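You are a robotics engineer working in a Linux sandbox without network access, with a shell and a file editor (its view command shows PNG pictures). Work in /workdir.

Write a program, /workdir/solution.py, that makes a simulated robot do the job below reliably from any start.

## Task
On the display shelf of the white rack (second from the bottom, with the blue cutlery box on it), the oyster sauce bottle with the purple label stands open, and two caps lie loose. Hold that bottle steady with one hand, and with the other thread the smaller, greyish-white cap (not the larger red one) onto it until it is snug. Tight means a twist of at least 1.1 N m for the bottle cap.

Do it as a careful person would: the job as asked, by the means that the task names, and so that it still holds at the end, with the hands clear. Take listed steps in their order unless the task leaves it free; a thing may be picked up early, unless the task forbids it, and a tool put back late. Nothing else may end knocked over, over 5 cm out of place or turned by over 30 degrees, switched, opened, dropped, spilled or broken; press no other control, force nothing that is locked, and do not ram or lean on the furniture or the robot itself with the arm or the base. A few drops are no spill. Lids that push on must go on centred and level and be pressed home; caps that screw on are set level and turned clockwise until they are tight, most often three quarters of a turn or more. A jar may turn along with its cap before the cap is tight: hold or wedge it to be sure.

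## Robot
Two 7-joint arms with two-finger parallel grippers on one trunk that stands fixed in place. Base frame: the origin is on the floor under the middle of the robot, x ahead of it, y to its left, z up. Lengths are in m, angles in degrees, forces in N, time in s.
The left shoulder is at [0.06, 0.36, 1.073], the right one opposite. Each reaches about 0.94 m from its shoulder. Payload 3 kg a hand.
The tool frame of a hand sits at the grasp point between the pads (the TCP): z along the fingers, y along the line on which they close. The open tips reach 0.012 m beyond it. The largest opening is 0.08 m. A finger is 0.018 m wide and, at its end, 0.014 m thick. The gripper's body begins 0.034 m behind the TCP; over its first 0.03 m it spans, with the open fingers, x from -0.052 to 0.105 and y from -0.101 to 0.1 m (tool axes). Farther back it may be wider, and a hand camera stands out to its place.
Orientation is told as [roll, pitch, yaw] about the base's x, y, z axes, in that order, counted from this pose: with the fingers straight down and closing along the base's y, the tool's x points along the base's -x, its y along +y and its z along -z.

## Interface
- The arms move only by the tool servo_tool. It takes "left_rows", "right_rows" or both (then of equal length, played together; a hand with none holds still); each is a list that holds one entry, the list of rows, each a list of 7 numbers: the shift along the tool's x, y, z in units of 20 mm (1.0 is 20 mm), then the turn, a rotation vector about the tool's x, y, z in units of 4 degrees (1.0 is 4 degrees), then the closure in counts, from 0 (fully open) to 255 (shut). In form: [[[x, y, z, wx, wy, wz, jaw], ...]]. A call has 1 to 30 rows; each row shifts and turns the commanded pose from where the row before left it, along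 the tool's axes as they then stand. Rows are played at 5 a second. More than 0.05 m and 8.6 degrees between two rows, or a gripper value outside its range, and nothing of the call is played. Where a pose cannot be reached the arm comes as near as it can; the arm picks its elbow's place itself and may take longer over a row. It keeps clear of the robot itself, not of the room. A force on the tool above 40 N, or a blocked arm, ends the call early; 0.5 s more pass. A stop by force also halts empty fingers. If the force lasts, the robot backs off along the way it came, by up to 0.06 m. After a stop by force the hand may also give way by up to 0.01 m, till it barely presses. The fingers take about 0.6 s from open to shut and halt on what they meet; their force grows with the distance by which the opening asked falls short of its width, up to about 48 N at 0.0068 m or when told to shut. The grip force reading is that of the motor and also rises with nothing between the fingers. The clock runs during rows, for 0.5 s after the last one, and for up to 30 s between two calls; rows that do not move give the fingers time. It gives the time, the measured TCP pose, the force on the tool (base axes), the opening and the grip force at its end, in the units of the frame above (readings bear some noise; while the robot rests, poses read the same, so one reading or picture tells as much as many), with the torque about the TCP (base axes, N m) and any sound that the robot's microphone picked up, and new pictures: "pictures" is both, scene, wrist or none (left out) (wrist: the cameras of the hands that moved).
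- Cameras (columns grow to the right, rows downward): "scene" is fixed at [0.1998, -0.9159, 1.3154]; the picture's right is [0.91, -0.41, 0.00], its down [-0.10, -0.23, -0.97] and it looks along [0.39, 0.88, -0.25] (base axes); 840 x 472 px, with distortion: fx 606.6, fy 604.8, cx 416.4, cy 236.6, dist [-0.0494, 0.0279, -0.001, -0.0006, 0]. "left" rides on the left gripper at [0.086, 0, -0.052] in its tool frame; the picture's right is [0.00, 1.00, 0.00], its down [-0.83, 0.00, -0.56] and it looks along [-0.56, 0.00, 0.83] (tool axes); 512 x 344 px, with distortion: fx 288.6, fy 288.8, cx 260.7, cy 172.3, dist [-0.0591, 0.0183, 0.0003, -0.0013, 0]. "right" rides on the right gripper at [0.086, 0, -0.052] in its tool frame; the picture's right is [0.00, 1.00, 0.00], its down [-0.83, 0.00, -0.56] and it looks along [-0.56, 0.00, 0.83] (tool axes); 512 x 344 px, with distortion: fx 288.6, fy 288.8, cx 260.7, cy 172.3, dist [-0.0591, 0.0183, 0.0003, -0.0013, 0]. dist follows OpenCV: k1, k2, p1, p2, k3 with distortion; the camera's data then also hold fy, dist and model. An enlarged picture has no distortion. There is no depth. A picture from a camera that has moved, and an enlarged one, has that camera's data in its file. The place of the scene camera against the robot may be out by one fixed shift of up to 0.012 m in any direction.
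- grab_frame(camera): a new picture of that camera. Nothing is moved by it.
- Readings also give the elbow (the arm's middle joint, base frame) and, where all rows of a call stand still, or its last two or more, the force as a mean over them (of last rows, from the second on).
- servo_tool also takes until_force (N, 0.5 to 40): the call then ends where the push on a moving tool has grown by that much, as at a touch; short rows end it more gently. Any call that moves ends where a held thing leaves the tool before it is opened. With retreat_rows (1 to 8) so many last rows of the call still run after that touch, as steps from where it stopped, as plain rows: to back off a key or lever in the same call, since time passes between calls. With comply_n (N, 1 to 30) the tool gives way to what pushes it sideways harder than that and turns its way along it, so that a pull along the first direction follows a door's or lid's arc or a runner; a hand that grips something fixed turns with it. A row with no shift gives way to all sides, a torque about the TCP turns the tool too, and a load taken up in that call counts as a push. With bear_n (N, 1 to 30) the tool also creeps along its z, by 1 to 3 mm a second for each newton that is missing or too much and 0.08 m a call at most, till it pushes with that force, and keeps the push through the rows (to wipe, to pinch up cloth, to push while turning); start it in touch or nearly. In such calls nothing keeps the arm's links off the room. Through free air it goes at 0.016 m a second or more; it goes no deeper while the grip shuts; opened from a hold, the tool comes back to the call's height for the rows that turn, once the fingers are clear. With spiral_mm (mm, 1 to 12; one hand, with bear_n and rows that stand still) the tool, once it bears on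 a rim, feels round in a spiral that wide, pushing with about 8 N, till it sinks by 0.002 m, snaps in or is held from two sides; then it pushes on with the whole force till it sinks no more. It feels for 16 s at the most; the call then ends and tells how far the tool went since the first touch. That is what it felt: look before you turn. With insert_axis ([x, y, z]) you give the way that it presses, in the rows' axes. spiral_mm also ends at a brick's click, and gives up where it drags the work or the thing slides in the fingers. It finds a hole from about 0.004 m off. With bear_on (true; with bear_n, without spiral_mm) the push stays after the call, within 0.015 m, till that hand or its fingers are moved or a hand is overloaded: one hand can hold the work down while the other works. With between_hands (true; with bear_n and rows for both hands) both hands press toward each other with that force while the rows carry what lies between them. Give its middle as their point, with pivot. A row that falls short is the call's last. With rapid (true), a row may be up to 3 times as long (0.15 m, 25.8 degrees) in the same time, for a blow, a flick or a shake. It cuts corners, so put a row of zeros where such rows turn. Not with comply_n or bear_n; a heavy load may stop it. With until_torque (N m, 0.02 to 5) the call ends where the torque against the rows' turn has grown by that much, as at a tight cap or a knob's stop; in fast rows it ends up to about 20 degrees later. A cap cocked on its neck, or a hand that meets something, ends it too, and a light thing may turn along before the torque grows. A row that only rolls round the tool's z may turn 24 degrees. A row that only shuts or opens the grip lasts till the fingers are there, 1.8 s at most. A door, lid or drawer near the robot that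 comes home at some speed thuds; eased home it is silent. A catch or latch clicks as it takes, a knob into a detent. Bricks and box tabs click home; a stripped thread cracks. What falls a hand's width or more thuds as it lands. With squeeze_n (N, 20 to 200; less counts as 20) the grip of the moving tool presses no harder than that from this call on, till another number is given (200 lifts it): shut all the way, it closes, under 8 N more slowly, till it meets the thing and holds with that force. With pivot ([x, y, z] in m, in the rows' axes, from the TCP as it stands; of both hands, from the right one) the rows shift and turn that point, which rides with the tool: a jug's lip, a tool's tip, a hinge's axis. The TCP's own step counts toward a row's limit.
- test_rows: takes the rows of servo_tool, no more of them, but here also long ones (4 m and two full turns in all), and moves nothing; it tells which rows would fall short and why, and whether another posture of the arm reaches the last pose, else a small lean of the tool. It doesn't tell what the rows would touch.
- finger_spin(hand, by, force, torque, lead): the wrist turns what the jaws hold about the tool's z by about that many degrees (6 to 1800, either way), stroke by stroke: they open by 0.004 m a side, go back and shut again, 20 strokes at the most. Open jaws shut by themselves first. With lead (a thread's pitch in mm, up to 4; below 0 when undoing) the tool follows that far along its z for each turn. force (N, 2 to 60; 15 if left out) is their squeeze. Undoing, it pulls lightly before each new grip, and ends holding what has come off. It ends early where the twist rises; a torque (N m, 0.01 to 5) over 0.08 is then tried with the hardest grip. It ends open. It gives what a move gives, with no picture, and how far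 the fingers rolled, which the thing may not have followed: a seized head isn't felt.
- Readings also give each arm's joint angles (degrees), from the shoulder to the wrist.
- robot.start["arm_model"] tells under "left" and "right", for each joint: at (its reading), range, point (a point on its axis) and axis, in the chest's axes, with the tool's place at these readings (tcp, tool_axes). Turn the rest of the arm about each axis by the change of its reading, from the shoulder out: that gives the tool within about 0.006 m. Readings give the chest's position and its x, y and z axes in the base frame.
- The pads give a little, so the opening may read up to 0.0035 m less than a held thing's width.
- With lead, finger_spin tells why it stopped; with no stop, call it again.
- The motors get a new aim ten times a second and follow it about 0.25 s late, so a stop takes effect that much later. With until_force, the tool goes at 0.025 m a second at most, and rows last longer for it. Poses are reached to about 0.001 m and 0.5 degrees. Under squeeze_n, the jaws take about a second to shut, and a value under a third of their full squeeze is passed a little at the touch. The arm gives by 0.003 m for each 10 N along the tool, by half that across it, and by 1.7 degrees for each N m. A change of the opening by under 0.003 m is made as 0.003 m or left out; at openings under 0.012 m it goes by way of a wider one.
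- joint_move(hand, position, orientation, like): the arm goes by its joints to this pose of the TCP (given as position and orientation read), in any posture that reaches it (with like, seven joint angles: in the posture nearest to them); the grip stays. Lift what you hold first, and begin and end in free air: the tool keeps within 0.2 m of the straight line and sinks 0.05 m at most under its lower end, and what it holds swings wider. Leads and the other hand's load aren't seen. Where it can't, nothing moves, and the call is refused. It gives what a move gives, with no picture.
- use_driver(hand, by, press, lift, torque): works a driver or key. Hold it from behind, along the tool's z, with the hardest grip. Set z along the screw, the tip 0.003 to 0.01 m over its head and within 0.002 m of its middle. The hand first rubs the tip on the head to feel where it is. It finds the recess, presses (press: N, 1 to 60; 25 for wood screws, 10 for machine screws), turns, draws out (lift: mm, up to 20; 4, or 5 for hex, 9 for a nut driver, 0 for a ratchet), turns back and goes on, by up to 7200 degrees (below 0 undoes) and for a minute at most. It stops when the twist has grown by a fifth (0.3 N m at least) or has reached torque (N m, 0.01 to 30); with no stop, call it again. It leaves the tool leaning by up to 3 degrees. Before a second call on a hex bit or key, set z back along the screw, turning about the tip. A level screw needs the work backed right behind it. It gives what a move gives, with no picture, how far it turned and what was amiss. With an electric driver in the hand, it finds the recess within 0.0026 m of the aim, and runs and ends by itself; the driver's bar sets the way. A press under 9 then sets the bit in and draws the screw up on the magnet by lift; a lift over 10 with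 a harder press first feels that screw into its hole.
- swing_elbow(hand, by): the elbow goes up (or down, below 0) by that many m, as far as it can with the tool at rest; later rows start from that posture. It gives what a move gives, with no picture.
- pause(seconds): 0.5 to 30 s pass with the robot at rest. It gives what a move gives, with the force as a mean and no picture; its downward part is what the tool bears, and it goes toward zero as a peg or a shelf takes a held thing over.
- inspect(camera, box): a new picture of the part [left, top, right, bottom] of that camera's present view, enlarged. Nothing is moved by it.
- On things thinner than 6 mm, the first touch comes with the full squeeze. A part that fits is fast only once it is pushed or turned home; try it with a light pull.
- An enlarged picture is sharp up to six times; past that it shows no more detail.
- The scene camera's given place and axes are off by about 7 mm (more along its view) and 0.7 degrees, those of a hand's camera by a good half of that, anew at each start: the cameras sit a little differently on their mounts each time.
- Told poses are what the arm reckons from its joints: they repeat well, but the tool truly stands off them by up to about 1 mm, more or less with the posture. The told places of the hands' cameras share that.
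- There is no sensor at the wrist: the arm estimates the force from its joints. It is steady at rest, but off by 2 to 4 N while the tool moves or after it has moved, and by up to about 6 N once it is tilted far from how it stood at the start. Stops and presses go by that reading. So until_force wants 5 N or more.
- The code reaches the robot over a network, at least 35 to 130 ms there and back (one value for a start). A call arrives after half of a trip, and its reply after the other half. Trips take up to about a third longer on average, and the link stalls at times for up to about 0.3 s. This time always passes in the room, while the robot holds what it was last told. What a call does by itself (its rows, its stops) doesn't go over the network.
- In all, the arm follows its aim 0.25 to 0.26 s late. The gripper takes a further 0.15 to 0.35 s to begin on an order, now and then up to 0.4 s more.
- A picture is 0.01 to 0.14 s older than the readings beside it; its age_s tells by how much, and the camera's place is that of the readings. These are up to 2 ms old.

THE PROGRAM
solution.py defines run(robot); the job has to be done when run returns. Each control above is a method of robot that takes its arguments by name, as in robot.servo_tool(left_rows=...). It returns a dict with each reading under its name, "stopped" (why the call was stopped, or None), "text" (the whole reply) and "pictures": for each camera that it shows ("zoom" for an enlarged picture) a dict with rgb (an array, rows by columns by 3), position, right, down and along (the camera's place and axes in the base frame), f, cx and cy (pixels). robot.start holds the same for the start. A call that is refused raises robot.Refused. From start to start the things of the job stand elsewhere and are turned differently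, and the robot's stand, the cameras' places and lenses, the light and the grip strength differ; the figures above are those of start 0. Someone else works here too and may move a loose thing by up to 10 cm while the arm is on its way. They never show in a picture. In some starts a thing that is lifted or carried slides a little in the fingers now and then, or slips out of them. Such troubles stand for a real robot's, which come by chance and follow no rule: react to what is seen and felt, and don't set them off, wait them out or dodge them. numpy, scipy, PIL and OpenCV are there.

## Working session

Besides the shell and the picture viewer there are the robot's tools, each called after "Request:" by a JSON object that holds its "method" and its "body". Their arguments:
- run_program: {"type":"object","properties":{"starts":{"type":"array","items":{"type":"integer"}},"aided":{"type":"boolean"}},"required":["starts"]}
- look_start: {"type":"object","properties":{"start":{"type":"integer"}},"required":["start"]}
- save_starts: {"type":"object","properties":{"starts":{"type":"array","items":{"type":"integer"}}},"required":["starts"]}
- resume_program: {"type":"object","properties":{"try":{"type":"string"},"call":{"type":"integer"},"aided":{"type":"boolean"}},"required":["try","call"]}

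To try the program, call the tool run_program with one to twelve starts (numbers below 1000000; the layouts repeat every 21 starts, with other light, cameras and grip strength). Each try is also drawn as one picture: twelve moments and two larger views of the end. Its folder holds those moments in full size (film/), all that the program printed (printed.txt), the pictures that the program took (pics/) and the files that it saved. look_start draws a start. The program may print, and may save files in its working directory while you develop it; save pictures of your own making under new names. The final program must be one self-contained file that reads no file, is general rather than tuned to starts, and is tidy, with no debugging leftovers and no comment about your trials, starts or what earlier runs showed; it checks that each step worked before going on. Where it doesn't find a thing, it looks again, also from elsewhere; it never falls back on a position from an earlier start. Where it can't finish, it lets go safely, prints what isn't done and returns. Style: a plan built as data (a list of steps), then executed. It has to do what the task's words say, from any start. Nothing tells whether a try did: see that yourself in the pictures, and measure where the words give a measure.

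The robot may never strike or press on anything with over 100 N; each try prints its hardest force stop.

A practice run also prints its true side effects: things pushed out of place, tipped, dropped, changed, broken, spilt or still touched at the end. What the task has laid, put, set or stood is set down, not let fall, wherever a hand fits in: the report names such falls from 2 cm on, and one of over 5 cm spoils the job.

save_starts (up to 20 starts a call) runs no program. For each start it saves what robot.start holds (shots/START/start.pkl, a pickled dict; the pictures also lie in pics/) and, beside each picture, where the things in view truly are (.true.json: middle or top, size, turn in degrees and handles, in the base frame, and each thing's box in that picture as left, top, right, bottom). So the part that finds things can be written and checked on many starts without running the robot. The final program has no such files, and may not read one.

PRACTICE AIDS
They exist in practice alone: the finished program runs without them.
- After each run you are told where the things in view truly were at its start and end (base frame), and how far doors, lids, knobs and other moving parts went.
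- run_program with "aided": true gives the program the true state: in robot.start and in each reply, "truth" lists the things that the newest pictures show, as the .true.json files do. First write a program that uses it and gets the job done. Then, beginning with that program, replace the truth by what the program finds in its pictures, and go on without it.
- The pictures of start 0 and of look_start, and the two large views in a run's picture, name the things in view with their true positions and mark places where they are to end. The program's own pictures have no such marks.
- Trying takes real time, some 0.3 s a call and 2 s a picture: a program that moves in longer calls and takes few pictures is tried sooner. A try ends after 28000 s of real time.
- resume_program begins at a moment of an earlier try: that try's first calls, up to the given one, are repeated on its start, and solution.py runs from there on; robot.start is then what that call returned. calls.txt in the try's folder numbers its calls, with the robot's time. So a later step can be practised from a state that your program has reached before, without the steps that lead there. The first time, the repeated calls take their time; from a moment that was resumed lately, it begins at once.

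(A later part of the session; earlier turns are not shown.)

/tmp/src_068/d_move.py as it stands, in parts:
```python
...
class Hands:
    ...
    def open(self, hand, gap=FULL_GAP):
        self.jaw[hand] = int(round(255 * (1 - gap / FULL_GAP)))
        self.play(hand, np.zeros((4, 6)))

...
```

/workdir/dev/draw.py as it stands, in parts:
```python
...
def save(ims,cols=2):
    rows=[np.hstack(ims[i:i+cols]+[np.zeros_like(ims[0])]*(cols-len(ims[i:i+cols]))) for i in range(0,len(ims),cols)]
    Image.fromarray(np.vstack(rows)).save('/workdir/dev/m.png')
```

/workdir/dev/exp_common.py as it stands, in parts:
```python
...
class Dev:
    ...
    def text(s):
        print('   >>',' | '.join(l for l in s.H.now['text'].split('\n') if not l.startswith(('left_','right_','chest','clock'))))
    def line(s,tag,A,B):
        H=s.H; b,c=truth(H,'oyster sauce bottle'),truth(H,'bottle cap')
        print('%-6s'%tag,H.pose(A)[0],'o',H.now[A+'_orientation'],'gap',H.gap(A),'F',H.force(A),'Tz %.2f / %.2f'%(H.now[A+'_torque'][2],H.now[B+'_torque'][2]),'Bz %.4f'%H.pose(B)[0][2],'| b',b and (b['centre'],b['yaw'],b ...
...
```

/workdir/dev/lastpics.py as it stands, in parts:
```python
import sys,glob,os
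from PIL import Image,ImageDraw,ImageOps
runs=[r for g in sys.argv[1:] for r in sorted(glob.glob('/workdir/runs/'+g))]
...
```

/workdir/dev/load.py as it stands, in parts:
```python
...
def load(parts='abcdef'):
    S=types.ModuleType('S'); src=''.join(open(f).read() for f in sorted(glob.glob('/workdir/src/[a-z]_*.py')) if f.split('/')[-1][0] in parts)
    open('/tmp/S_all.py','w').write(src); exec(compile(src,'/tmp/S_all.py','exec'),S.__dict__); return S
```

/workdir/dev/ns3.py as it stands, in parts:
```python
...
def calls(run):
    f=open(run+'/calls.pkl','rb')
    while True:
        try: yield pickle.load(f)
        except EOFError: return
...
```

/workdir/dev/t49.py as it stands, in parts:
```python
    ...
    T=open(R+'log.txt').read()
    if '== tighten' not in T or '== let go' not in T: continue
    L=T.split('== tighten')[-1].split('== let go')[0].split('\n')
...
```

```bash
cd /workdir && cat > dev/seq.py <<'E'
import sys,glob,itertools
for run in sorted(sum([glob.glob('runs/'+a) for a in sys.argv[1:]],[])):
    k=[{'joint_move':'J','grab_frame':'g','servo_tool':'S','swing_elbow':'S','pause':'P'}.get(l.split()[3],'?') for l in open(run+'/calls.txt') if len(l.split())>3]
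    s=[(a,len(list(b))) for a,b in itertools.groupby(k)]
    first=next(i for i,(a,n) in enumerate(s) if a=='S' and i>8)
    print(run[-3:],' '.join(a+(str(n) if n>1 else '') for a,n in s[first:]))
E
python3 dev/seq.py '069_*' '070_*' '071_*'
```

```text
235 S g S g S g S18 J6 S4 g S17 J6 S2 g S g S g S g S12 g S g S g S g S3 g S g S g S g S64 g S g S g S g S3 g S g S g S g J8 S21 g S
236 S3 g S g S g S g S g S24 J7 S4 g S17 J2 S2 g S g S g S g S73 g S g S g S g S3 g S g S g S g J8 S27 g S3
237 S g S g S18 J3 S4 g S17 J2 S3 g S16 J3 S2 g S g S g S g S12 g S g S g S g S3 g S g S g S g S136 g S g S g S g J7 S21 g S
238 S g S g S g S17 J4 S4 g S17 J5 S2 g S g S g S g S12 g S g S g S g S79 g S g S g S g S3 g S g S g S g J5 S20 g S
239 S7 g S g S g S g S g S g S26 J4 S4 g S17 J6 S2 g S g S g S g S12 g S g S g S g S73 g S g S g S g S3 g S g S g S g J12 S29 g S6
240 S7 g S g S g S g S g S10 g S23 J6 S4 g S17 J5 S2 g S g S g S g S3 g S g S g S g S12 g S g S g S g S136 g S g S g S g S3 g S g S g S g J7 S26 g S5
241 S4 g S g S g S g S g S g S27 J6 S4 g S17 J6 S2 g S g S g S g S12 g S g S g S g S18 g S g S g S g S3 g S g S g S g S115 g S g S g S g J16 S29 g S4
242 S2 g S g S g S g S g S20 J8 S4 g S17 J8 S3 g S16 J6 S2 g S g S g S g S12 g S g S g S g S3 g S g S g S g S136 g S g S g S g S3 g S g S g S g J8 S23 g S3
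243 S3 g S g S g S g S g S g S22 J9 S4 g S17 J4 S2 g S g S g S g S12 g S g S g S g S3 g S g S g S g S52 g S g S g S g J9 S24 g S4
244 S g S g S g S19 J9 S4 g S17 J5 S2 g S g S g S g S53 g S g S g S g J6 S21 g S
245 S10 g S g S g S g S g S g S g S31 J5 S4 g S17 J7 S2 g S g S g S g S12 g S g S g S g S3 g S g S g S g S18 g S g S g S g S3 g S g S g S g S18 g S g S g S g S3 g S g S g S g S18 g S g S g S g S3 g S g S g S g S40 g S g S g S g S3 g S g S g S g J5 S33 g S9
246 S7 g S g S g S g S g S g S11 g S26 J7 S4 g S19 J8 S2 g S g S g S g S3 g S g S g S g S12 g S g S g S g S18 g S g S g S g S3 g S g S g S g S18 g S g S g S g S79 g S g S g S g S3 g S g S g S g J11 S30 g S7
247 S3 g S g S g S g S g S23 J5 S4 g S17 J2 S2 g S g S g S g S3 g S g S g S g S12 g S g S g S g S142 g S g S g S g J8 S26 g S3
248 S g S g S12 g S14 J4 S4 g S17 J2 S2 g S g S g S g S3 g S g S g S g S12 g S g S g S g S73 g S g S g S g S3 g S g S g S g J6 S18 g S
249 S9 g S g S g S g S g S g S31 J6 S4 g S17 J4 S2 g S g S g S g S47 g S g S g S g J5 S33 g S9
250 S7 g S g S g S g S g S g S31 J5 S4 g S17 J3 S2 g S g S g S g S136 g S g S g S g S3 g S g S g S g J6 S33 g S7
251 S g S g S17 J6 S4 g S17 J7 S3 g S16 J5 S2 g S g S g S g S12 g S g S g S g S3 g S g S g S g S94 g S g S g S g J7 S19 g S
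252 S g S g S19 J4 S4 g S17 J6 S3 g S16 J3 S2 g S g S g S g S12 g S g S g S g S3 g S g S g S g S76 g S g S g S g S3 g S g S g S g J6 S22 g S
253 S g S g S g S g S g S23 J4 S4 g S17 J3 S2 g S g S g S g S3 g S g S g S g S12 g S g S g S g S3 g S g S g S g S18 g S g S g S g S115 g S g S g S g S3 g S g S g S g J8 S26 g S2
254 S g S g S21 J6 S4 g S17 J5 S2 g S g S g S g S12 g S g S g S g S3 g S g S g S g S52 g S g S g S g J4 S24 g S
255 S g S g S g S g S10 g S9 g S9 g S10 g S18 J5 S4 g S17 J6 S2 g S g S g S g S12 g S g S g S g S3 g S g S g S g S100 g S g S g S g S3 g S g S g S g J6 S23 g S2
256 S g S g S g S18 J4 S4 g S17 J5 S2 g S g S g S g S73 g S g S g S g J8 S21 g S
257 S2 g S g S g S g S g S g S24 J4 S4 g S17 J6 S2 g S g S g S g S12 g S g S g S g S3 g S g S g S g S106 g S g S g S g S3 g S g S g S g J11 S26 g S3
258 S g S g S17 J5 S4 g S17 J2 S3 g S16 J3 S2 g S g S g S g S12 g S g S g S g S3 g S g S g S g S18 g S g S g S g S3 g S g S g S g S97 g S g S g S g J7 S20 g S
```

```bash
cd /workdir && cat dev/tw.py; python3 dev/tw.py $(ls runs | grep -E '^068_') 2>&1 | cut -c1-200 | head -70
```

```text
import re,sys
for R in sys.argv[1:]:
    T=open('/workdir/runs/%s/log.txt'%R).read(); L=T.split('== run the cap down')[-1].split('== let go')[0].split('\n'); out='';idle=0;last=0;st=None
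    for l in L:
        m=re.search(r'gap ([\d.]+)/([\d.]+) g(\d+) .*Tz (\S+)/(\S+) q7 (-?\d+).*b \(\[.*?\], (-?[\d.]+), (\d+)\) c \(\[(.*?)\], (-?[\d.]+),',l)
        if m:
            st=m
            if 'squeeze_n' in l: idle=last; out+='\n  g%s b%s c%s z%s idle %.2f:'%(m[3],m[7][:-2],m[10][:-2],m[9].split(', ')[2],idle)
        elif l.startswith('   twist'):
            last=float(l.split()[1])
            if st and int(st[3])>20: out+=' %.2f(%s/%s)'%(last-idle,st[7][:-2],st[10][:-2])
    print(R,out)
068_start149 
  g42 b-15 c-71 z1.013 idle 0.23: 0.57(-16/-74) 0.68(-17/-77) 0.87(-18/-81) 0.94(-18/-84) 0.95(-19/-87) 0.84(-20/-89) 0.82(-20/-91) 0.67(-20/-90) 0.57(-19/-90) 0.90(-20/-91) 0.99(-21/-94) 1.08(-23/-98
  g42 b-22 c-96 z1.013 idle -0.06: 0.94(-24/-98) 0.73(-23/-98) 0.83(-24/-98) 1.17(-24/-99) 1.21(-24/-99) 1.06(-24/-98) 1.02(-24/-98) 0.93(-24/-98) 0.84(-24/-98) 1.09(-24/-98) 1.29(-25/-99) 1.26(-25/-9
  g42 b-22 c-96 z1.014 idle 0.05: 0.87(-24/-98) 0.59(-24/-98) 0.73(-24/-98) 0.88(-24/-98) 1.17(-24/-99) 0.99(-24/-98) 0.91(-24/-98) 0.78(-24/-98) 0.61(-24/-98) 0.52(-23/-98) 1.07(-24/-99) 1.12(-24/-99
  g42 b-22 c-96 z1.013 idle 0.18: 0.79(-24/-98) 0.63(-24/-98) 0.60(-24/-98) 0.81(-24/-99) 0.86(-24/-99) 0.85(-24/-98) 0.84(-24/-98) 0.67(-24/-98) 0.58(-24/-98) 0.65(-24/-98) 1.15(-25/-99) 1.15(-25/-99
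  g42 b-22 c-96 z1.013 idle 0.04: 0.91(-24/-98) 0.74(-24/-98) 0.78(-24/-98) 1.00(-24/-98) 1.11(-24/-99) 1.08(-24/-98) 1.04(-24/-98) 0.93(-24/-98) 0.74(-23/-98) 0.82(-24/-98) 1.28(-24/-99) 1.25(-24/-99
068_start203 
  g45 b-94 c-132 z1.092 idle -0.34: 0.49(-95/-135) 0.64(-95/-138) 0.75(-96/-142) 1.00(-97/-146) 0.96(-97/-149) 1.24(-98/-152) 1.38(-98/-156) 1.12(-97/-157) 0.88(-97/-156) 0.64(-97/-156) 0.63(-97/-156)
  g45 b-96 c-154 z1.092 idle -0.28: 0.89(-97/-156) 0.81(-97/-156) 0.68(-97/-156) 0.38(-96/-156) 0.74(-97/-156) 1.20(-98/-157) 0.99(-97/-157) 0.85(-97/-157) 0.66(-97/-156) 0.68(-97/-156) 0.68(-97/-156)
068_start204 
  g45 b-130 c151 z1.094 idle -0.23: 0.62(-131/149) 0.79(-131/147) 0.93(-131/145) 0.79(-131/146) 0.64(-131/146) 0.73(-131/146) 1.08(-132/142) 1.27(-132/139) 1.25(-132/139) 1.08(-132/139) 0.94(-131/139)
  g45 b-130 c141 z1.094 idle -0.16: 1.07(-131/139) 1.01(-131/140) 0.85(-130/141) 0.77(-130/141) 0.58(-129/141) 0.61(-130/141) 1.11(-130/140) 1.04(-130/140) 0.87(-130/140) 0.81(-130/140) 0.72(-130/141)
  g45 b-130 c141 z1.094 idle -0.23: 1.12(-131/139) 0.97(-131/139) 0.95(-130/140) 0.92(-130/140) 0.68(-130/141) 0.67(-130/140) 1.19(-131/139) 1.18(-130/137) 1.14(-130/137) 0.73(-131/136) 0.84(-132/136)
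  g44 b-132 c136 z1.093 idle -0.25: 0.77(-132/135) 1.23(-132/134) 1.30(-133/131) 1.36(-136/129) 1.05(-135/130) 0.86(-135/130) 0.77(-135/130) 0.91(-135/130) 0.88(-135/130) 1.18(-136/129) 1.24(-136/129)
068_start207 
  g44 b-80 c-104 z1.013 idle 0.38: 0.68(-81/-107) 0.93(-81/-111) 0.84(-83/-115) 0.71(-87/-119) 0.74(-91/-123) 0.98(-92/-126) 0.77(-95/-130) 1.12(-97/-134) 1.22(-98/-137) 1.21(-98/-141) 1.24(-99/-144) 
  g44 b-98 c-142 z1.014 idle 0.41: 0.65(-100/-144) 0.54(-100/-144) 1.06(-100/-145) 1.24(-101/-146) 1.02(-101/-145) 0.79(-100/-145) 0.76(-100/-145) 0.64(-100/-144) 1.01(-101/-145) 1.06(-101/-146) 0.81(
068_start208 
  g41 b132 c6 z1.015 idle -0.05: 0.83(131/3) 0.94(131/-1) 1.10(130/-4) 1.09(131/-5) 1.02(131/-5) 0.88(131/-5) 0.76(131/-4) 0.91(131/-5) 1.15(128/-8) 1.27(126/-12) 1.25(125/-15) 1.18(125/-17) 0.98(125/
  g41 b127 c-14 z1.015 idle -0.01: 0.92(125/-17) 0.80(126/-16) 1.01(125/-17) 1.55(124/-18)
068_start224 
  g40 b-93 c-133 z1.096 idle 0.07: 0.57(-95/-137) 0.57(-95/-140) 0.77(-96/-144) 0.91(-97/-148) 1.14(-97/-151) 1.15(-98/-154) 1.13(-99/-158) 1.25(-100/-162) 1.34(-103/-165) 1.44(-104/-165)
```

```bash
cd /workdir && cat > dev/twfit.py <<'E'
import re,sys,glob,numpy as np
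import matplotlib; matplotlib.use('Agg'); import matplotlib.pyplot as plt
runs=sorted(sum([glob.glob('/workdir/runs/'+a) for a in sys.argv[1:]],[]))
D=[]
for R in runs:
    try: T=open(R+'/log.txt').read()
    except: continue
    if '== tighten' not in T: continue
    L=T.split('== run the cap down')[-1].split('== let go')[0].split('\n'); idle=0;last=0;st=None;S=[];g=0;new=True
    for l in L:
        m=re.search(r'gap ([\d.]+)/([\d.]+) g(\d+) .*Tz (\S+)/(\S+) q7 (-?\d+).*b \(\[.*?\], (-?[\d.]+), (\d+)\) c \(\[(.*?)\], (-?[\d.]+),',l)
        if m:
            st=m
            if 'squeeze_n' in l: idle=last; g=int(m[3]); new=True
        elif l.startswith('   twist'):
            last=float(l.split()[1])
            if st and int(st[3])>25: S.append((float(st[7])-float(st[10]),last-idle,new)); new=False
    if len(S)<4: continue
    S=np.array(S); a=np.degrees(np.unwrap(np.radians(S[:,0]))); t=S[:,1]
    top=np.maximum.accumulate(a); moving=np.r_[False,(a[1:]-top[:-1])>=2]
    D.append((R.split('/')[-1],a,t,moving,g))
ok=[d for d in D if d[3].sum()>=3]
num=sum(((a[m]-a[m].mean())*(t[m]-t[m].mean())).sum() for _,a,t,m,g in ok); den=sum(((a[m]-a[m].mean())**2).sum() for _,a,t,m,g in ok)
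k=num/den; print('slope',k,len(ok))
fig,ax=plt.subplots((len(ok)+5)//6,6,figsize=(15,2.2*((len(ok)+5)//6))); 
for (n,a,t,m,g),x in zip(ok,ax.ravel()):
    fin=np.median(a[-4:]) if len(a)>14 else a[-1]
    e=t[m].mean()+k*(fin-a[m].mean()); own=np.polyval(np.polyfit(a[m],t[m],1),fin)
    print(n,'g',g,'n',len(a),m.sum(),'span %.0f peak %.2f fit %.2f own %.2f'%(fin-a[0],t.max(),e,own))
    x.plot(a-fin,t,'.',c='0.7'); x.plot((a-fin)[m],t[m],'r.'); x.axhline(1.1); x.set_title(n[:3]+n[9:]+' g%d'%g,fontsize=8); x.set_ylim(0,1.6)
plt.tight_layout(); plt.savefig('/workdir/dev/twfit.png',dpi=85)
E
python3 dev/twfit.py '06[4-8]_*'
```

```text
Traceback (most recent call last):
  File "/workdir/dev/twfit.py", line 2, in <module>
    import matplotlib; matplotlib.use('Agg'); import matplotlib.pyplot as plt
    ^^^^^^^^^^^^^^^^^
ModuleNotFoundError: No module named 'matplotlib'
```

```bash
cd /workdir && python3 - <<'E'
s=open('dev/twfit.py').read()
s=s.replace("import matplotlib; matplotlib.use('Agg'); import matplotlib.pyplot as plt","from PIL import Image,ImageDraw")
s=s[:s.index("fig,ax=")]+'''W=Image.new('RGB',(6*230,((len(ok)+5)//6)*150),'white'); d=ImageDraw.Draw(W)
for i,(n,a,t,m,g) in enumerate(ok):
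    fin=np.median(a[-4:]) if len(a)>14 else a[-1]
    e=t[m].mean()+k*(fin-a[m].mean()); own=np.polyval(np.polyfit(a[m],t[m],1),fin)
    print(n,'g',g,'n',len(a),m.sum(),'span %.0f peak %.2f fit %.2f own %.2f'%(fin-a[0],t.max(),e,own))
    x0,y0=(i%6)*230,(i//6)*150
    P=lambda u,v:(x0+200+u*6,y0+145-v*88)
    d.rectangle([x0,y0,x0+229,y0+149],outline='gray'); d.line([P(-33,1.1),P(4,1.1)],fill='blue'); d.text((x0+4,y0+3),n[:3]+' '+n[9:]+' g%d'%g,fill='black')
    for mm,c in((~m,'gray'),(m,'red')):
        for u,v in zip((a-fin)[mm],t[mm]):
            x,y=P(u,v); d.ellipse([x-2,y-2,x+2,y+2],fill=c)
W.save('/workdir/dev/twfit.png')
'''
open('dev/twfit.py','w').write(s)
E
python3 dev/twfit.py '06[4-8]_*'
```

```text
slope 0.02608715029919556 15
066_start133 g 49 n 78 6 span 18 peak 1.27 fit 1.03 own 0.82
066_start147 g 36 n 39 3 span 11 peak 1.34 fit 1.21 own 1.17
066_start153 g 47 n 31 4 span 16 peak 1.41 fit 1.03 own 0.96
066_start170 g 50 n 39 3 span 11 peak 1.36 fit 1.07 own 1.11
066_start229 g 42 n 78 6 span 17 peak 1.34 fit 1.05 own 0.97
066_start233 g 42 n 39 4 span 12 peak 1.28 fit 1.29 own 1.19
066_start77 g 45 n 26 7 span 20 peak 1.29 fit 1.15 own 1.24
067_start230 g 37 n 19 3 span 15 peak 1.46 fit 1.01 own 1.07
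067_start233 g 42 n 28 3 span 12 peak 1.42 fit 1.15 own 1.04
068_start149 g 42 n 65 6 span 16 peak 1.29 fit 1.08 own 1.00
068_start203 g 45 n 26 6 span 19 peak 1.38 fit 1.22 own 1.43
068_start204 g 44 n 52 6 span 15 peak 1.36 fit 1.27 own 1.31
068_start207 g 44 n 26 7 span 18 peak 1.24 fit 1.27 own 1.27
068_start208 g 41 n 17 6 span 14 peak 1.55 fit 1.27 own 1.27
068_start224 g 40 n 10 7 span 19 peak 1.44 fit 1.18 own 1.28
```

View /workdir/dev/twfit.png

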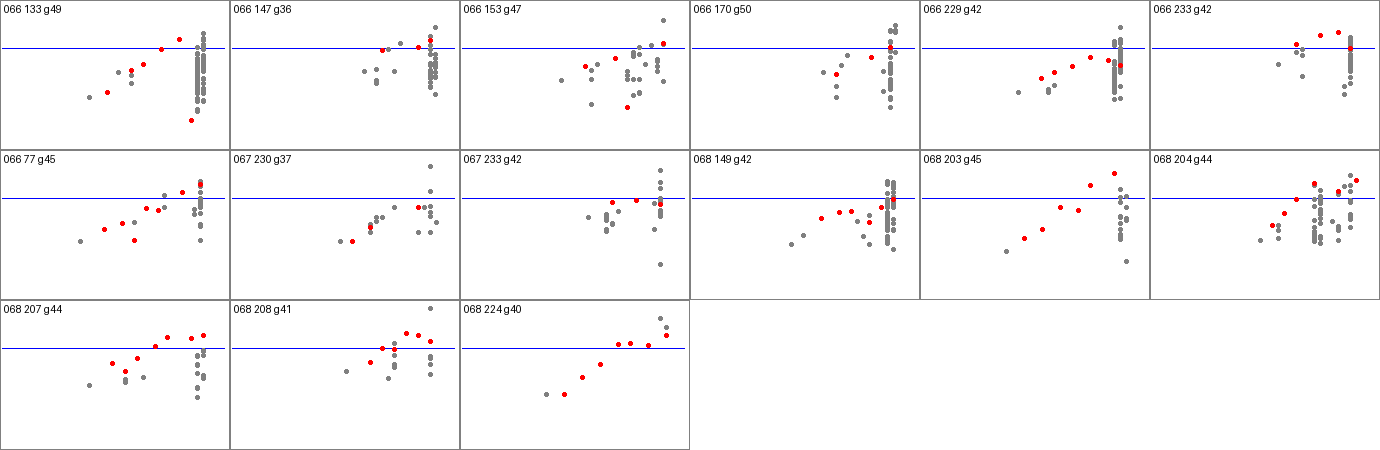

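```bash
cd /workdir && cat dev/trace.py | head -70; grep -n -A22 "== tighten" runs/068_start149/log.txt | cut -c1-250
```

```text
# ======== dev only
import pickle, time, sys, faulthandler, resource
faulthandler.dump_traceback_later(1800,exit=True,file=open('watchdog.txt','w'))
np.set_printoptions(suppress=True,linewidth=200,precision=4)
_CALLS=open('calls.pkl','wb'); _LOG=open('log.txt','w'); _J=[None]; _last=[None]
def _log(*a): print(*a,file=_LOG,flush=True)
def _truth(H,name):
    t=[t for t in H.now.get('truth',[]) if t['name']==name and t['centre'][2]<1.15]
    return t[0] if t else None
def _tr(H):
    b,c=_truth(H,'oyster sauce bottle'),_truth(H,'bottle cap')
    return 'b %s c %s'%(b and (b['centre'],b['yaw'],b['tilt']),c and (c['centre'],c['yaw'],c['tilt']))
_call=Hands.call; _n=[0]
def call(self,control,**a):
    before={h:(self.posture(h),self.pose(h)) for h in OTHER}
    r=_call(self,control,**a); _n[0]+=1; J=_J[0]
    pickle.dump((_n[0],control,a,before,{h:(self.posture(h),self.pose(h)) for h in OTHER},r['stopped']),_CALLS); _CALLS.flush()
    h=a.get('hand') or a.get('camera') or ('left' if 'left_rows' in a else 'right')
    opts={k:v for k,v in a.items() if k not in('left_rows','right_rows','hand','camera','position','orientation','like')}
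    extra=''
    if h in OTHER:
        if J and J.planner: extra=' sc %.2f'%J.planner.score(h,self.posture(h),J.planner.body(OTHER[h],self.posture(OTHER[h])))
        if 'like' in a:
            dev=np.abs(self.posture(h)-a['like']).max(); extra+=' qdev %.0f'%dev
            if dev>10: extra+=' like %s got %s'%(np.round(a['like']),self.posture(h).round())
        _log('%3d t%.0f %s %s%s'%(_n[0],self.now['clock'],control[:5],h[0],opts or ''),self.pose(h)[0],'gap %.4f/%.4f g%.0f'%(self.gap(h),self.gap(OTHER[h]),self.now[h+'_grip_force']),'F',np.array(self.now[h+'_contact_force']),'Tz %.2f/%.2f'%(self.torque(h)[2],self.torque(OTHER[h])[2]),'q7 %.0f'%self.posture(h)[6]+extra,_tr(self),(r['stopped'] or '')[:70],*[l[:120] for l in r['text'].split('\n') if 'reach' in l or 'sound' in l or 'heard' in l])
    return r
Hands.call=call
def _keep(name,x): pickle.dump(x,open(name+'.pkl','wb'))
def _wrap(name,action):
    def f(job):
        _J[0]=job; _log('==',name); t=time.process_time()
        try: action(job)
        except Trouble as e: _log('!! TROUBLE',e); raise
        finally:
            if action is Job.survey and job.foot is not None: _log('   rack',job.rack.yaw,job.rack.origin@job.rack.axes,'foot',job.foot,'cap',job.cap)
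            if action is Job.take_places and job.team: T=job.team; _keep('team%d'%job.surveys,T); _log('   team',T.worker,'%.2f'%T.score,T.bench,'carry %.2f dip %d legs %d entry %.2f hold %.2f'%(T.carry.score,T.carry.dip,len(T.carry.poses),T.carry.entry.score,T.hold.score))
            if action is Job.reach_bottle: _log('   foot',job.foot)
            _log('   cpu %.1f rss %d MB'%(time.process_time()-t,resource.getrusage(resource.RUSAGE_SELF).ru_maxrss/1024))
    return f
WORK=[(n,_wrap(n,a),g) for n,a,g in WORK]; TIDYING=[(n,_wrap(n,a),g) for n,a,g in TIDYING]
def _spy(name,show):
    fn=globals()[name]
    def f(*a,**k):
        r=fn(*a,**k); _log('   '+name,None if r is None else show(r)); return r
    globals()[name]=f
_spy('find_bottle',lambda r:r); _spy('find_cap',lambda r:r); _spy('find_held_bottle',lambda r:(r[0],np.degrees(r[1][:2]).round(1)))
_fc=find_clutter
def find_clutter(views,rack,foot):
    r=_fc(views,rack,foot); J=_J[0]
    pickle.dump(dict(taken=np.packbits(r),yaw=rack.yaw,origin=rack.origin,foot=foot,cap=J.cap,shifts=J.shifts,truth=J.hands.now.get('truth'),q={h:J.hands.posture(h) for h in OTHER}),open('survey%d.pkl'%J.surveys,'wb')); return r
_tw=Job.twist
def twist(self):
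    r=_tw(self); _log('   twist %.2f'%r); return r
Job.twist=twist
_st=Job.steer
def steer(self,hand,poses):
    r=_st(self,hand,poses)
    if r<0.5: _log('   steer %s %.2f (%d poses)'%(hand,r,len(poses)))
    return r
Job.steer=steer
_td=Job.touch_down
def touch_down(self,offset):
    r=_td(self,offset); _log('   landing %.1f at'%(r*1000),np.array(offset)*1000); return r
Job.touch_down=touch_down
184:== tighten the cap
185-146 t215 servo r [0.5512 0.0008 1.0214] gap 0.0372/0.0512 g40 F [ 0.3 -2.3 -1.9] Tz -0.39/-0.10 q7 -76 sc 2.09 b ([0.55, 0.001, 0.926], -15.0, 0) c ([0.55, 0.001, 1.013], -70.0, 0) 
186-147 t217 servo r [0.5512 0.0007 1.0213] gap 0.0412/0.0512 g0 F [ 0.  -2.1 -0.2] Tz -0.10/-0.38 q7 -76 sc 2.11 b ([0.55, 0.001, 0.926], -15.0, 0) c ([0.55, 0.001, 1.013], -71.0, 0) 
187-148 t219 servo r [0.5508 0.0007 1.0221] gap 0.0462/0.0512 g0 F [ 0.2 -1.7 -0.6] Tz -0.10/-0.41 q7 -76 sc 2.14 b ([0.55, 0.001, 0.926], -15.0, 0) c ([0.55, 0.001, 1.013], -71.0, 0) 
188-149 t220 servo r [0.5509 0.0007 1.022 ] gap 0.0502/0.0512 g0 F [ 0.6 -1.9 -0.8] Tz -0.09/-0.40 q7 -76 sc 2.12 b ([0.55, 0.001, 0.926], -15.0, 0) c ([0.55, 0.001, 1.013], -71.0, 0) 
189-150 t221 servo r [0.5504 0.0006 1.0214] gap 0.0502/0.0512 g0 F [ 0.6 -2.7 -1.2] Tz 0.00/-0.39 q7 -16 sc 1.52 b ([0.55, 0.001, 0.926], -15.0, 0) c ([0.55, 0.001, 1.013], -71.0, 0) 
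190-151 t222 servo r [0.5509 0.0005 1.0173] gap 0.0502/0.0512 g0 F [ 0.7 -2.  -0.4] Tz 0.01/-0.39 q7 -16 sc 1.40 b ([0.55, 0.001, 0.926], -15.0, 0) c ([0.55, 0.001, 1.013], -71.0, 0) 
191-152 t223 servo r [0.551  0.0005 1.0174] gap 0.0502/0.0512 g0 F [ 0.5 -1.7 -0.8] Tz 0.06/-0.40 q7 -15 sc 1.39 b ([0.55, 0.001, 0.926], -15.0, 0) c ([0.55, 0.001, 1.013], -71.0, 0) 
192-   twist 0.23
193-153 t225 servo r{'squeeze_n': 200} [0.551  0.0006 1.0174] gap 0.0375/0.0512 g42 F [ 0.6 -1.6 -0.9] Tz 0.03/-0.36 q7 -15 sc 1.40 b ([0.55, 0.001, 0.926], -15.0, 0) c ([0.55, 0.001, 1.013], -71.0, 0) 
194-154 t226 servo r [0.5508 0.0005 1.0173] gap 0.0375/0.0512 g42 F [ 0.1 -1.6 -0.3] Tz 0.65/-0.95 q7 -12 sc 1.40 b ([0.55, 0.001, 0.926], -16.0, 0) c ([0.55, 0.001, 1.013], -74.0, 0) 
195-   twist 0.80
196-155 t228 servo r [0.551  0.0004 1.0174] gap 0.0375/0.0512 g42 F [-0.4 -1.5  0.7] Tz 0.73/-1.09 q7 -8 sc 1.34 b ([0.549, 0.001, 0.926], -17.0, 1) c ([0.55, 0.001, 1.013], -77.0, 1) 
197-   twist 0.91
198-156 t229 servo r [0.5509 0.0004 1.0173] gap 0.0375/0.0512 g42 F [ 0.4 -0.8  0.6] Tz 0.97/-1.23 q7 -4 sc 1.35 b ([0.549, 0.001, 0.926], -18.0, 1) c ([0.55, 0.001, 1.013], -81.0, 1) 
199-   twist 1.10
200-157 t230 servo r [0.5509 0.0005 1.0174] gap 0.0375/0.0512 g42 F [-0.2 -0.7  0.8] Tz 1.04/-1.31 q7 -1 sc 1.31 b ([0.549, 0.001, 0.926], -18.0, 0) c ([0.55, 0.001, 1.013], -84.0, 0) 
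201-   twist 1.17
202-158 t231 servo r [0.551  0.0008 1.0175] gap 0.0375/0.0512 g42 F [-0.5 -1.   0.3] Tz 1.10/-1.25 q7 3 sc 1.32 b ([0.549, 0.001, 0.926], -19.0, 1) c ([0.55, 0.001, 1.013], -87.0, 1) 
203-   twist 1.18
204-159 t232 servo r [0.5508 0.001  1.0176] gap 0.0375/0.0512 g42 F [-0.5 -0.9  0.3] Tz 0.92/-1.21 q7 8 sc 1.30 b ([0.549, 0.001, 0.926], -20.0, 0) c ([0.55, 0.001, 1.013], -89.0, 0) 
205-   twist 1.07
206-160 t233 servo r [0.5508 0.0005 1.0177] gap 0.0375/0.0512 g42 F [ 0.  -0.1  0.2] Tz 0.95/-1.14 q7 12 sc 1.30 b ([0.549, 0.001, 0.926], -20.0, 1) c ([0.55, 0.0, 1.013], -91.0, 0) 
```

```bash
cd /workdir && cat > dev/twsep.py <<'E'
import re,sys,glob,pickle,numpy as np
from scipy.spatial.transform import Rotation as Ro
runs=sorted(sum([glob.glob('/workdir/runs/'+a) for a in sys.argv[1:]],[]))
ALL=[]
for R in runs:
    try: T=open(R+'/log.txt').read(); f=open(R+'/calls.pkl','rb')
    except: continue
    if '== tighten' not in T: continue
    C={}
    try:
        while 1: c=pickle.load(f); C[c[0]]=c
    except EOFError: pass
    L=T.split('== tighten')[-1].split('== let go')[0].split('\n'); st=None; strokes=[]; prev=None; cur=None
    for l in L:
        m=re.search(r'^ *(\d+) t\d+ servo (.).*gap ([\d.]+)/([\d.]+) g(\d+) .*Tz (\S+)/(\S+) q7',l)
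        if m:
            if 'squeeze_n' in l: cur=dict(idle=(float(st[6]),float(st[7])),n0=int(m[1]),g=int(m[5]),s=[]); strokes.append(cur); h={'r':'right','l':'left'}[m[2]]; o={'r':'left','l':'right'}[m[2]]
            st=m
        elif l.startswith('   twist') and cur and int(st[5])>25:
            n=int(st[1]); k=len(cur['s'])+1
            yaw=lambda hand:np.degrees(Ro.from_matrix(C[n][4][hand][1][1]@C[cur['n0']][4][hand][1][1].T).as_rotvec()[2])
            cur['s'].append((float(st[6])-cur['idle'][0],cur['idle'][1]-float(st[7]),4*k+yaw(h),-yaw(o)))
    strokes=[s for s in strokes if s['s']]
    if not strokes: continue
    A=np.concatenate([s['s'] for s in strokes])
    pk=[np.array(s['s'])[np.array(s['s'])[:,:2].mean(1).argmax()] for s in strokes]
    ALL.append(A)
    print(R.split('/')[-1],'g',strokes[0]['g'],'mean w/h %.2f %.2f lag %.2f give %.2f'%tuple(A.mean(0)),' peaks',' '.join('%.2f/%.2f(%.1f,%.1f)'%tuple(p) for p in pk))
A=np.concatenate(ALL); print(A.mean(0),np.corrcoef(A.T))
E
python3 dev/twsep.py '06[4-8]_*'
```

```text
066_start133 g 49 mean w/h 0.82 0.82 lag 1.48 give 1.44  peaks 1.08/1.32(2.0,1.8) 1.33/1.04(2.1,2.1) 1.18/1.35(2.1,2.1) 1.12/1.14(1.9,2.1) 1.26/1.01(2.2,2.1) 1.06/1.15(2.2,2.0)
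066_start147 g 36 mean w/h 0.91 0.90 lag 1.51 give 0.74  peaks 1.09/1.29(1.9,2.0) 1.33/1.13(1.9,0.9) 1.17/1.49(2.3,1.7)
066_start153 g 47 mean w/h 0.86 0.88 lag 1.49 give 1.53  peaks 1.07/0.97(1.8,1.9) 1.06/1.25(2.0,2.1) 1.31/1.52(2.0,2.0)
066_start170 g 50 mean w/h 0.89 0.91 lag 1.39 give -0.03  peaks 1.10/1.13(2.0,0.5) 1.21/1.49(2.0,-0.0) 1.22/1.38(2.1,0.8)
066_start229 g 42 mean w/h 0.87 0.87 lag 1.55 give 1.56  peaks 0.99/0.99(2.0,2.0) 1.17/1.23(2.0,2.0) 1.22/1.15(2.3,2.0) 1.12/1.23(1.9,2.0) 1.06/1.28(2.1,2.0) 1.37/1.31(2.5,2.1)
066_start233 g 42 mean w/h 1.04 0.93 lag 1.81 give 1.66  peaks 1.40/1.16(2.2,1.9) 1.12/1.05(2.4,2.2) 1.23/1.17(2.1,2.2)
066_start77 g 45 mean w/h 0.91 1.05 lag 1.47 give 1.61  peaks 1.09/1.43(2.1,2.2) 1.18/1.40(1.8,1.9)
067_start230 g 37 mean w/h 0.89 0.87 lag 1.51 give 1.58  peaks 0.99/1.01(1.8,2.0) 1.44/1.48(2.1,2.3)
067_start233 g 42 mean w/h 0.89 1.04 lag 1.74 give 1.54  peaks 1.08/1.07(2.3,1.9) 1.09/1.48(1.9,1.8) 1.43/1.40(2.2,2.3)
068_start149 g 42 mean w/h 0.90 0.92 lag 1.62 give 1.55  peaks 1.19/0.98(2.2,2.2) 1.10/1.48(2.1,2.0) 1.19/1.15(1.7,1.8) 1.20/1.10(2.4,2.0) 1.22/1.34(1.9,1.9)
068_start203 g 45 mean w/h 0.82 0.87 lag 1.52 give 1.58  peaks 1.28/1.47(2.1,2.1) 1.24/1.15(2.4,2.2)
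068_start204 g 45 mean w/h 0.97 0.87 lag 1.36 give 0.47  peaks 1.31/1.23(1.7,1.9) 1.04/1.18(1.7,0.5) 1.34/1.04(1.6,0.4) 1.53/1.20(2.1,1.1)
068_start207 g 44 mean w/h 0.92 0.92 lag 1.48 give 1.60  peaks 1.36/1.13(1.9,1.8) 1.17/1.31(2.1,2.3)
068_start208 g 41 mean w/h 0.97 1.10 lag 1.64 give 1.74  peaks 1.21/1.34(1.9,2.1) 1.47/1.63(2.3,2.7)
068_start224 g 40 mean w/h 1.03 1.04 lag 1.64 give 1.73  peaks 1.50/1.40(2.4,2.5)
[0.89914485 0.90684119 1.53615042 1.29650773] [[1.         0.69852407 0.77978075 0.38249833]
 [0.69852407 1.         0.66441892 0.42691946]
 [0.77978075 0.66441892 1.         0.5931177 ]
 [0.38249833 0.42691946 0.5931177  1.        ]]
```

```bash
cd /workdir && cmp solution.py runs/071_start258/solution.py && cmp solution.py runs/069_start235/solution.py && echo unchanged; grep -nE "truth|pickle|open\(['\"]|imwrite|\.save\(" solution.py; cat runs/0{69,70,71}_*/printed.txt | sed 's/\.The/.\nThe/g' | sort | uniq -c
```

```text
unchanged
     24 The cap is tight and the bottle stands in its place.
      2 The cap took a twist of 1.19 N m.
      1 The cap took a twist of 1.22 N m.
      2 The cap took a twist of 1.23 N m.
      1 The cap took a twist of 1.24 N m.
      2 The cap took a twist of 1.26 N m.
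      1 The cap took a twist of 1.28 N m.
      1 The cap took a twist of 1.29 N m.
      2 The cap took a twist of 1.31 N m.
      3 The cap took a twist of 1.32 N m.
      1 The cap took a twist of 1.35 N m.
      1 The cap took a twist of 1.36 N m.
      1 The cap took a twist of 1.37 N m.
      2 The cap took a twist of 1.38 N m.
      2 The cap took a twist of 1.39 N m.
      1 The cap took a twist of 1.44 N m.
      1 The cap took a twist of 1.48 N m.
```

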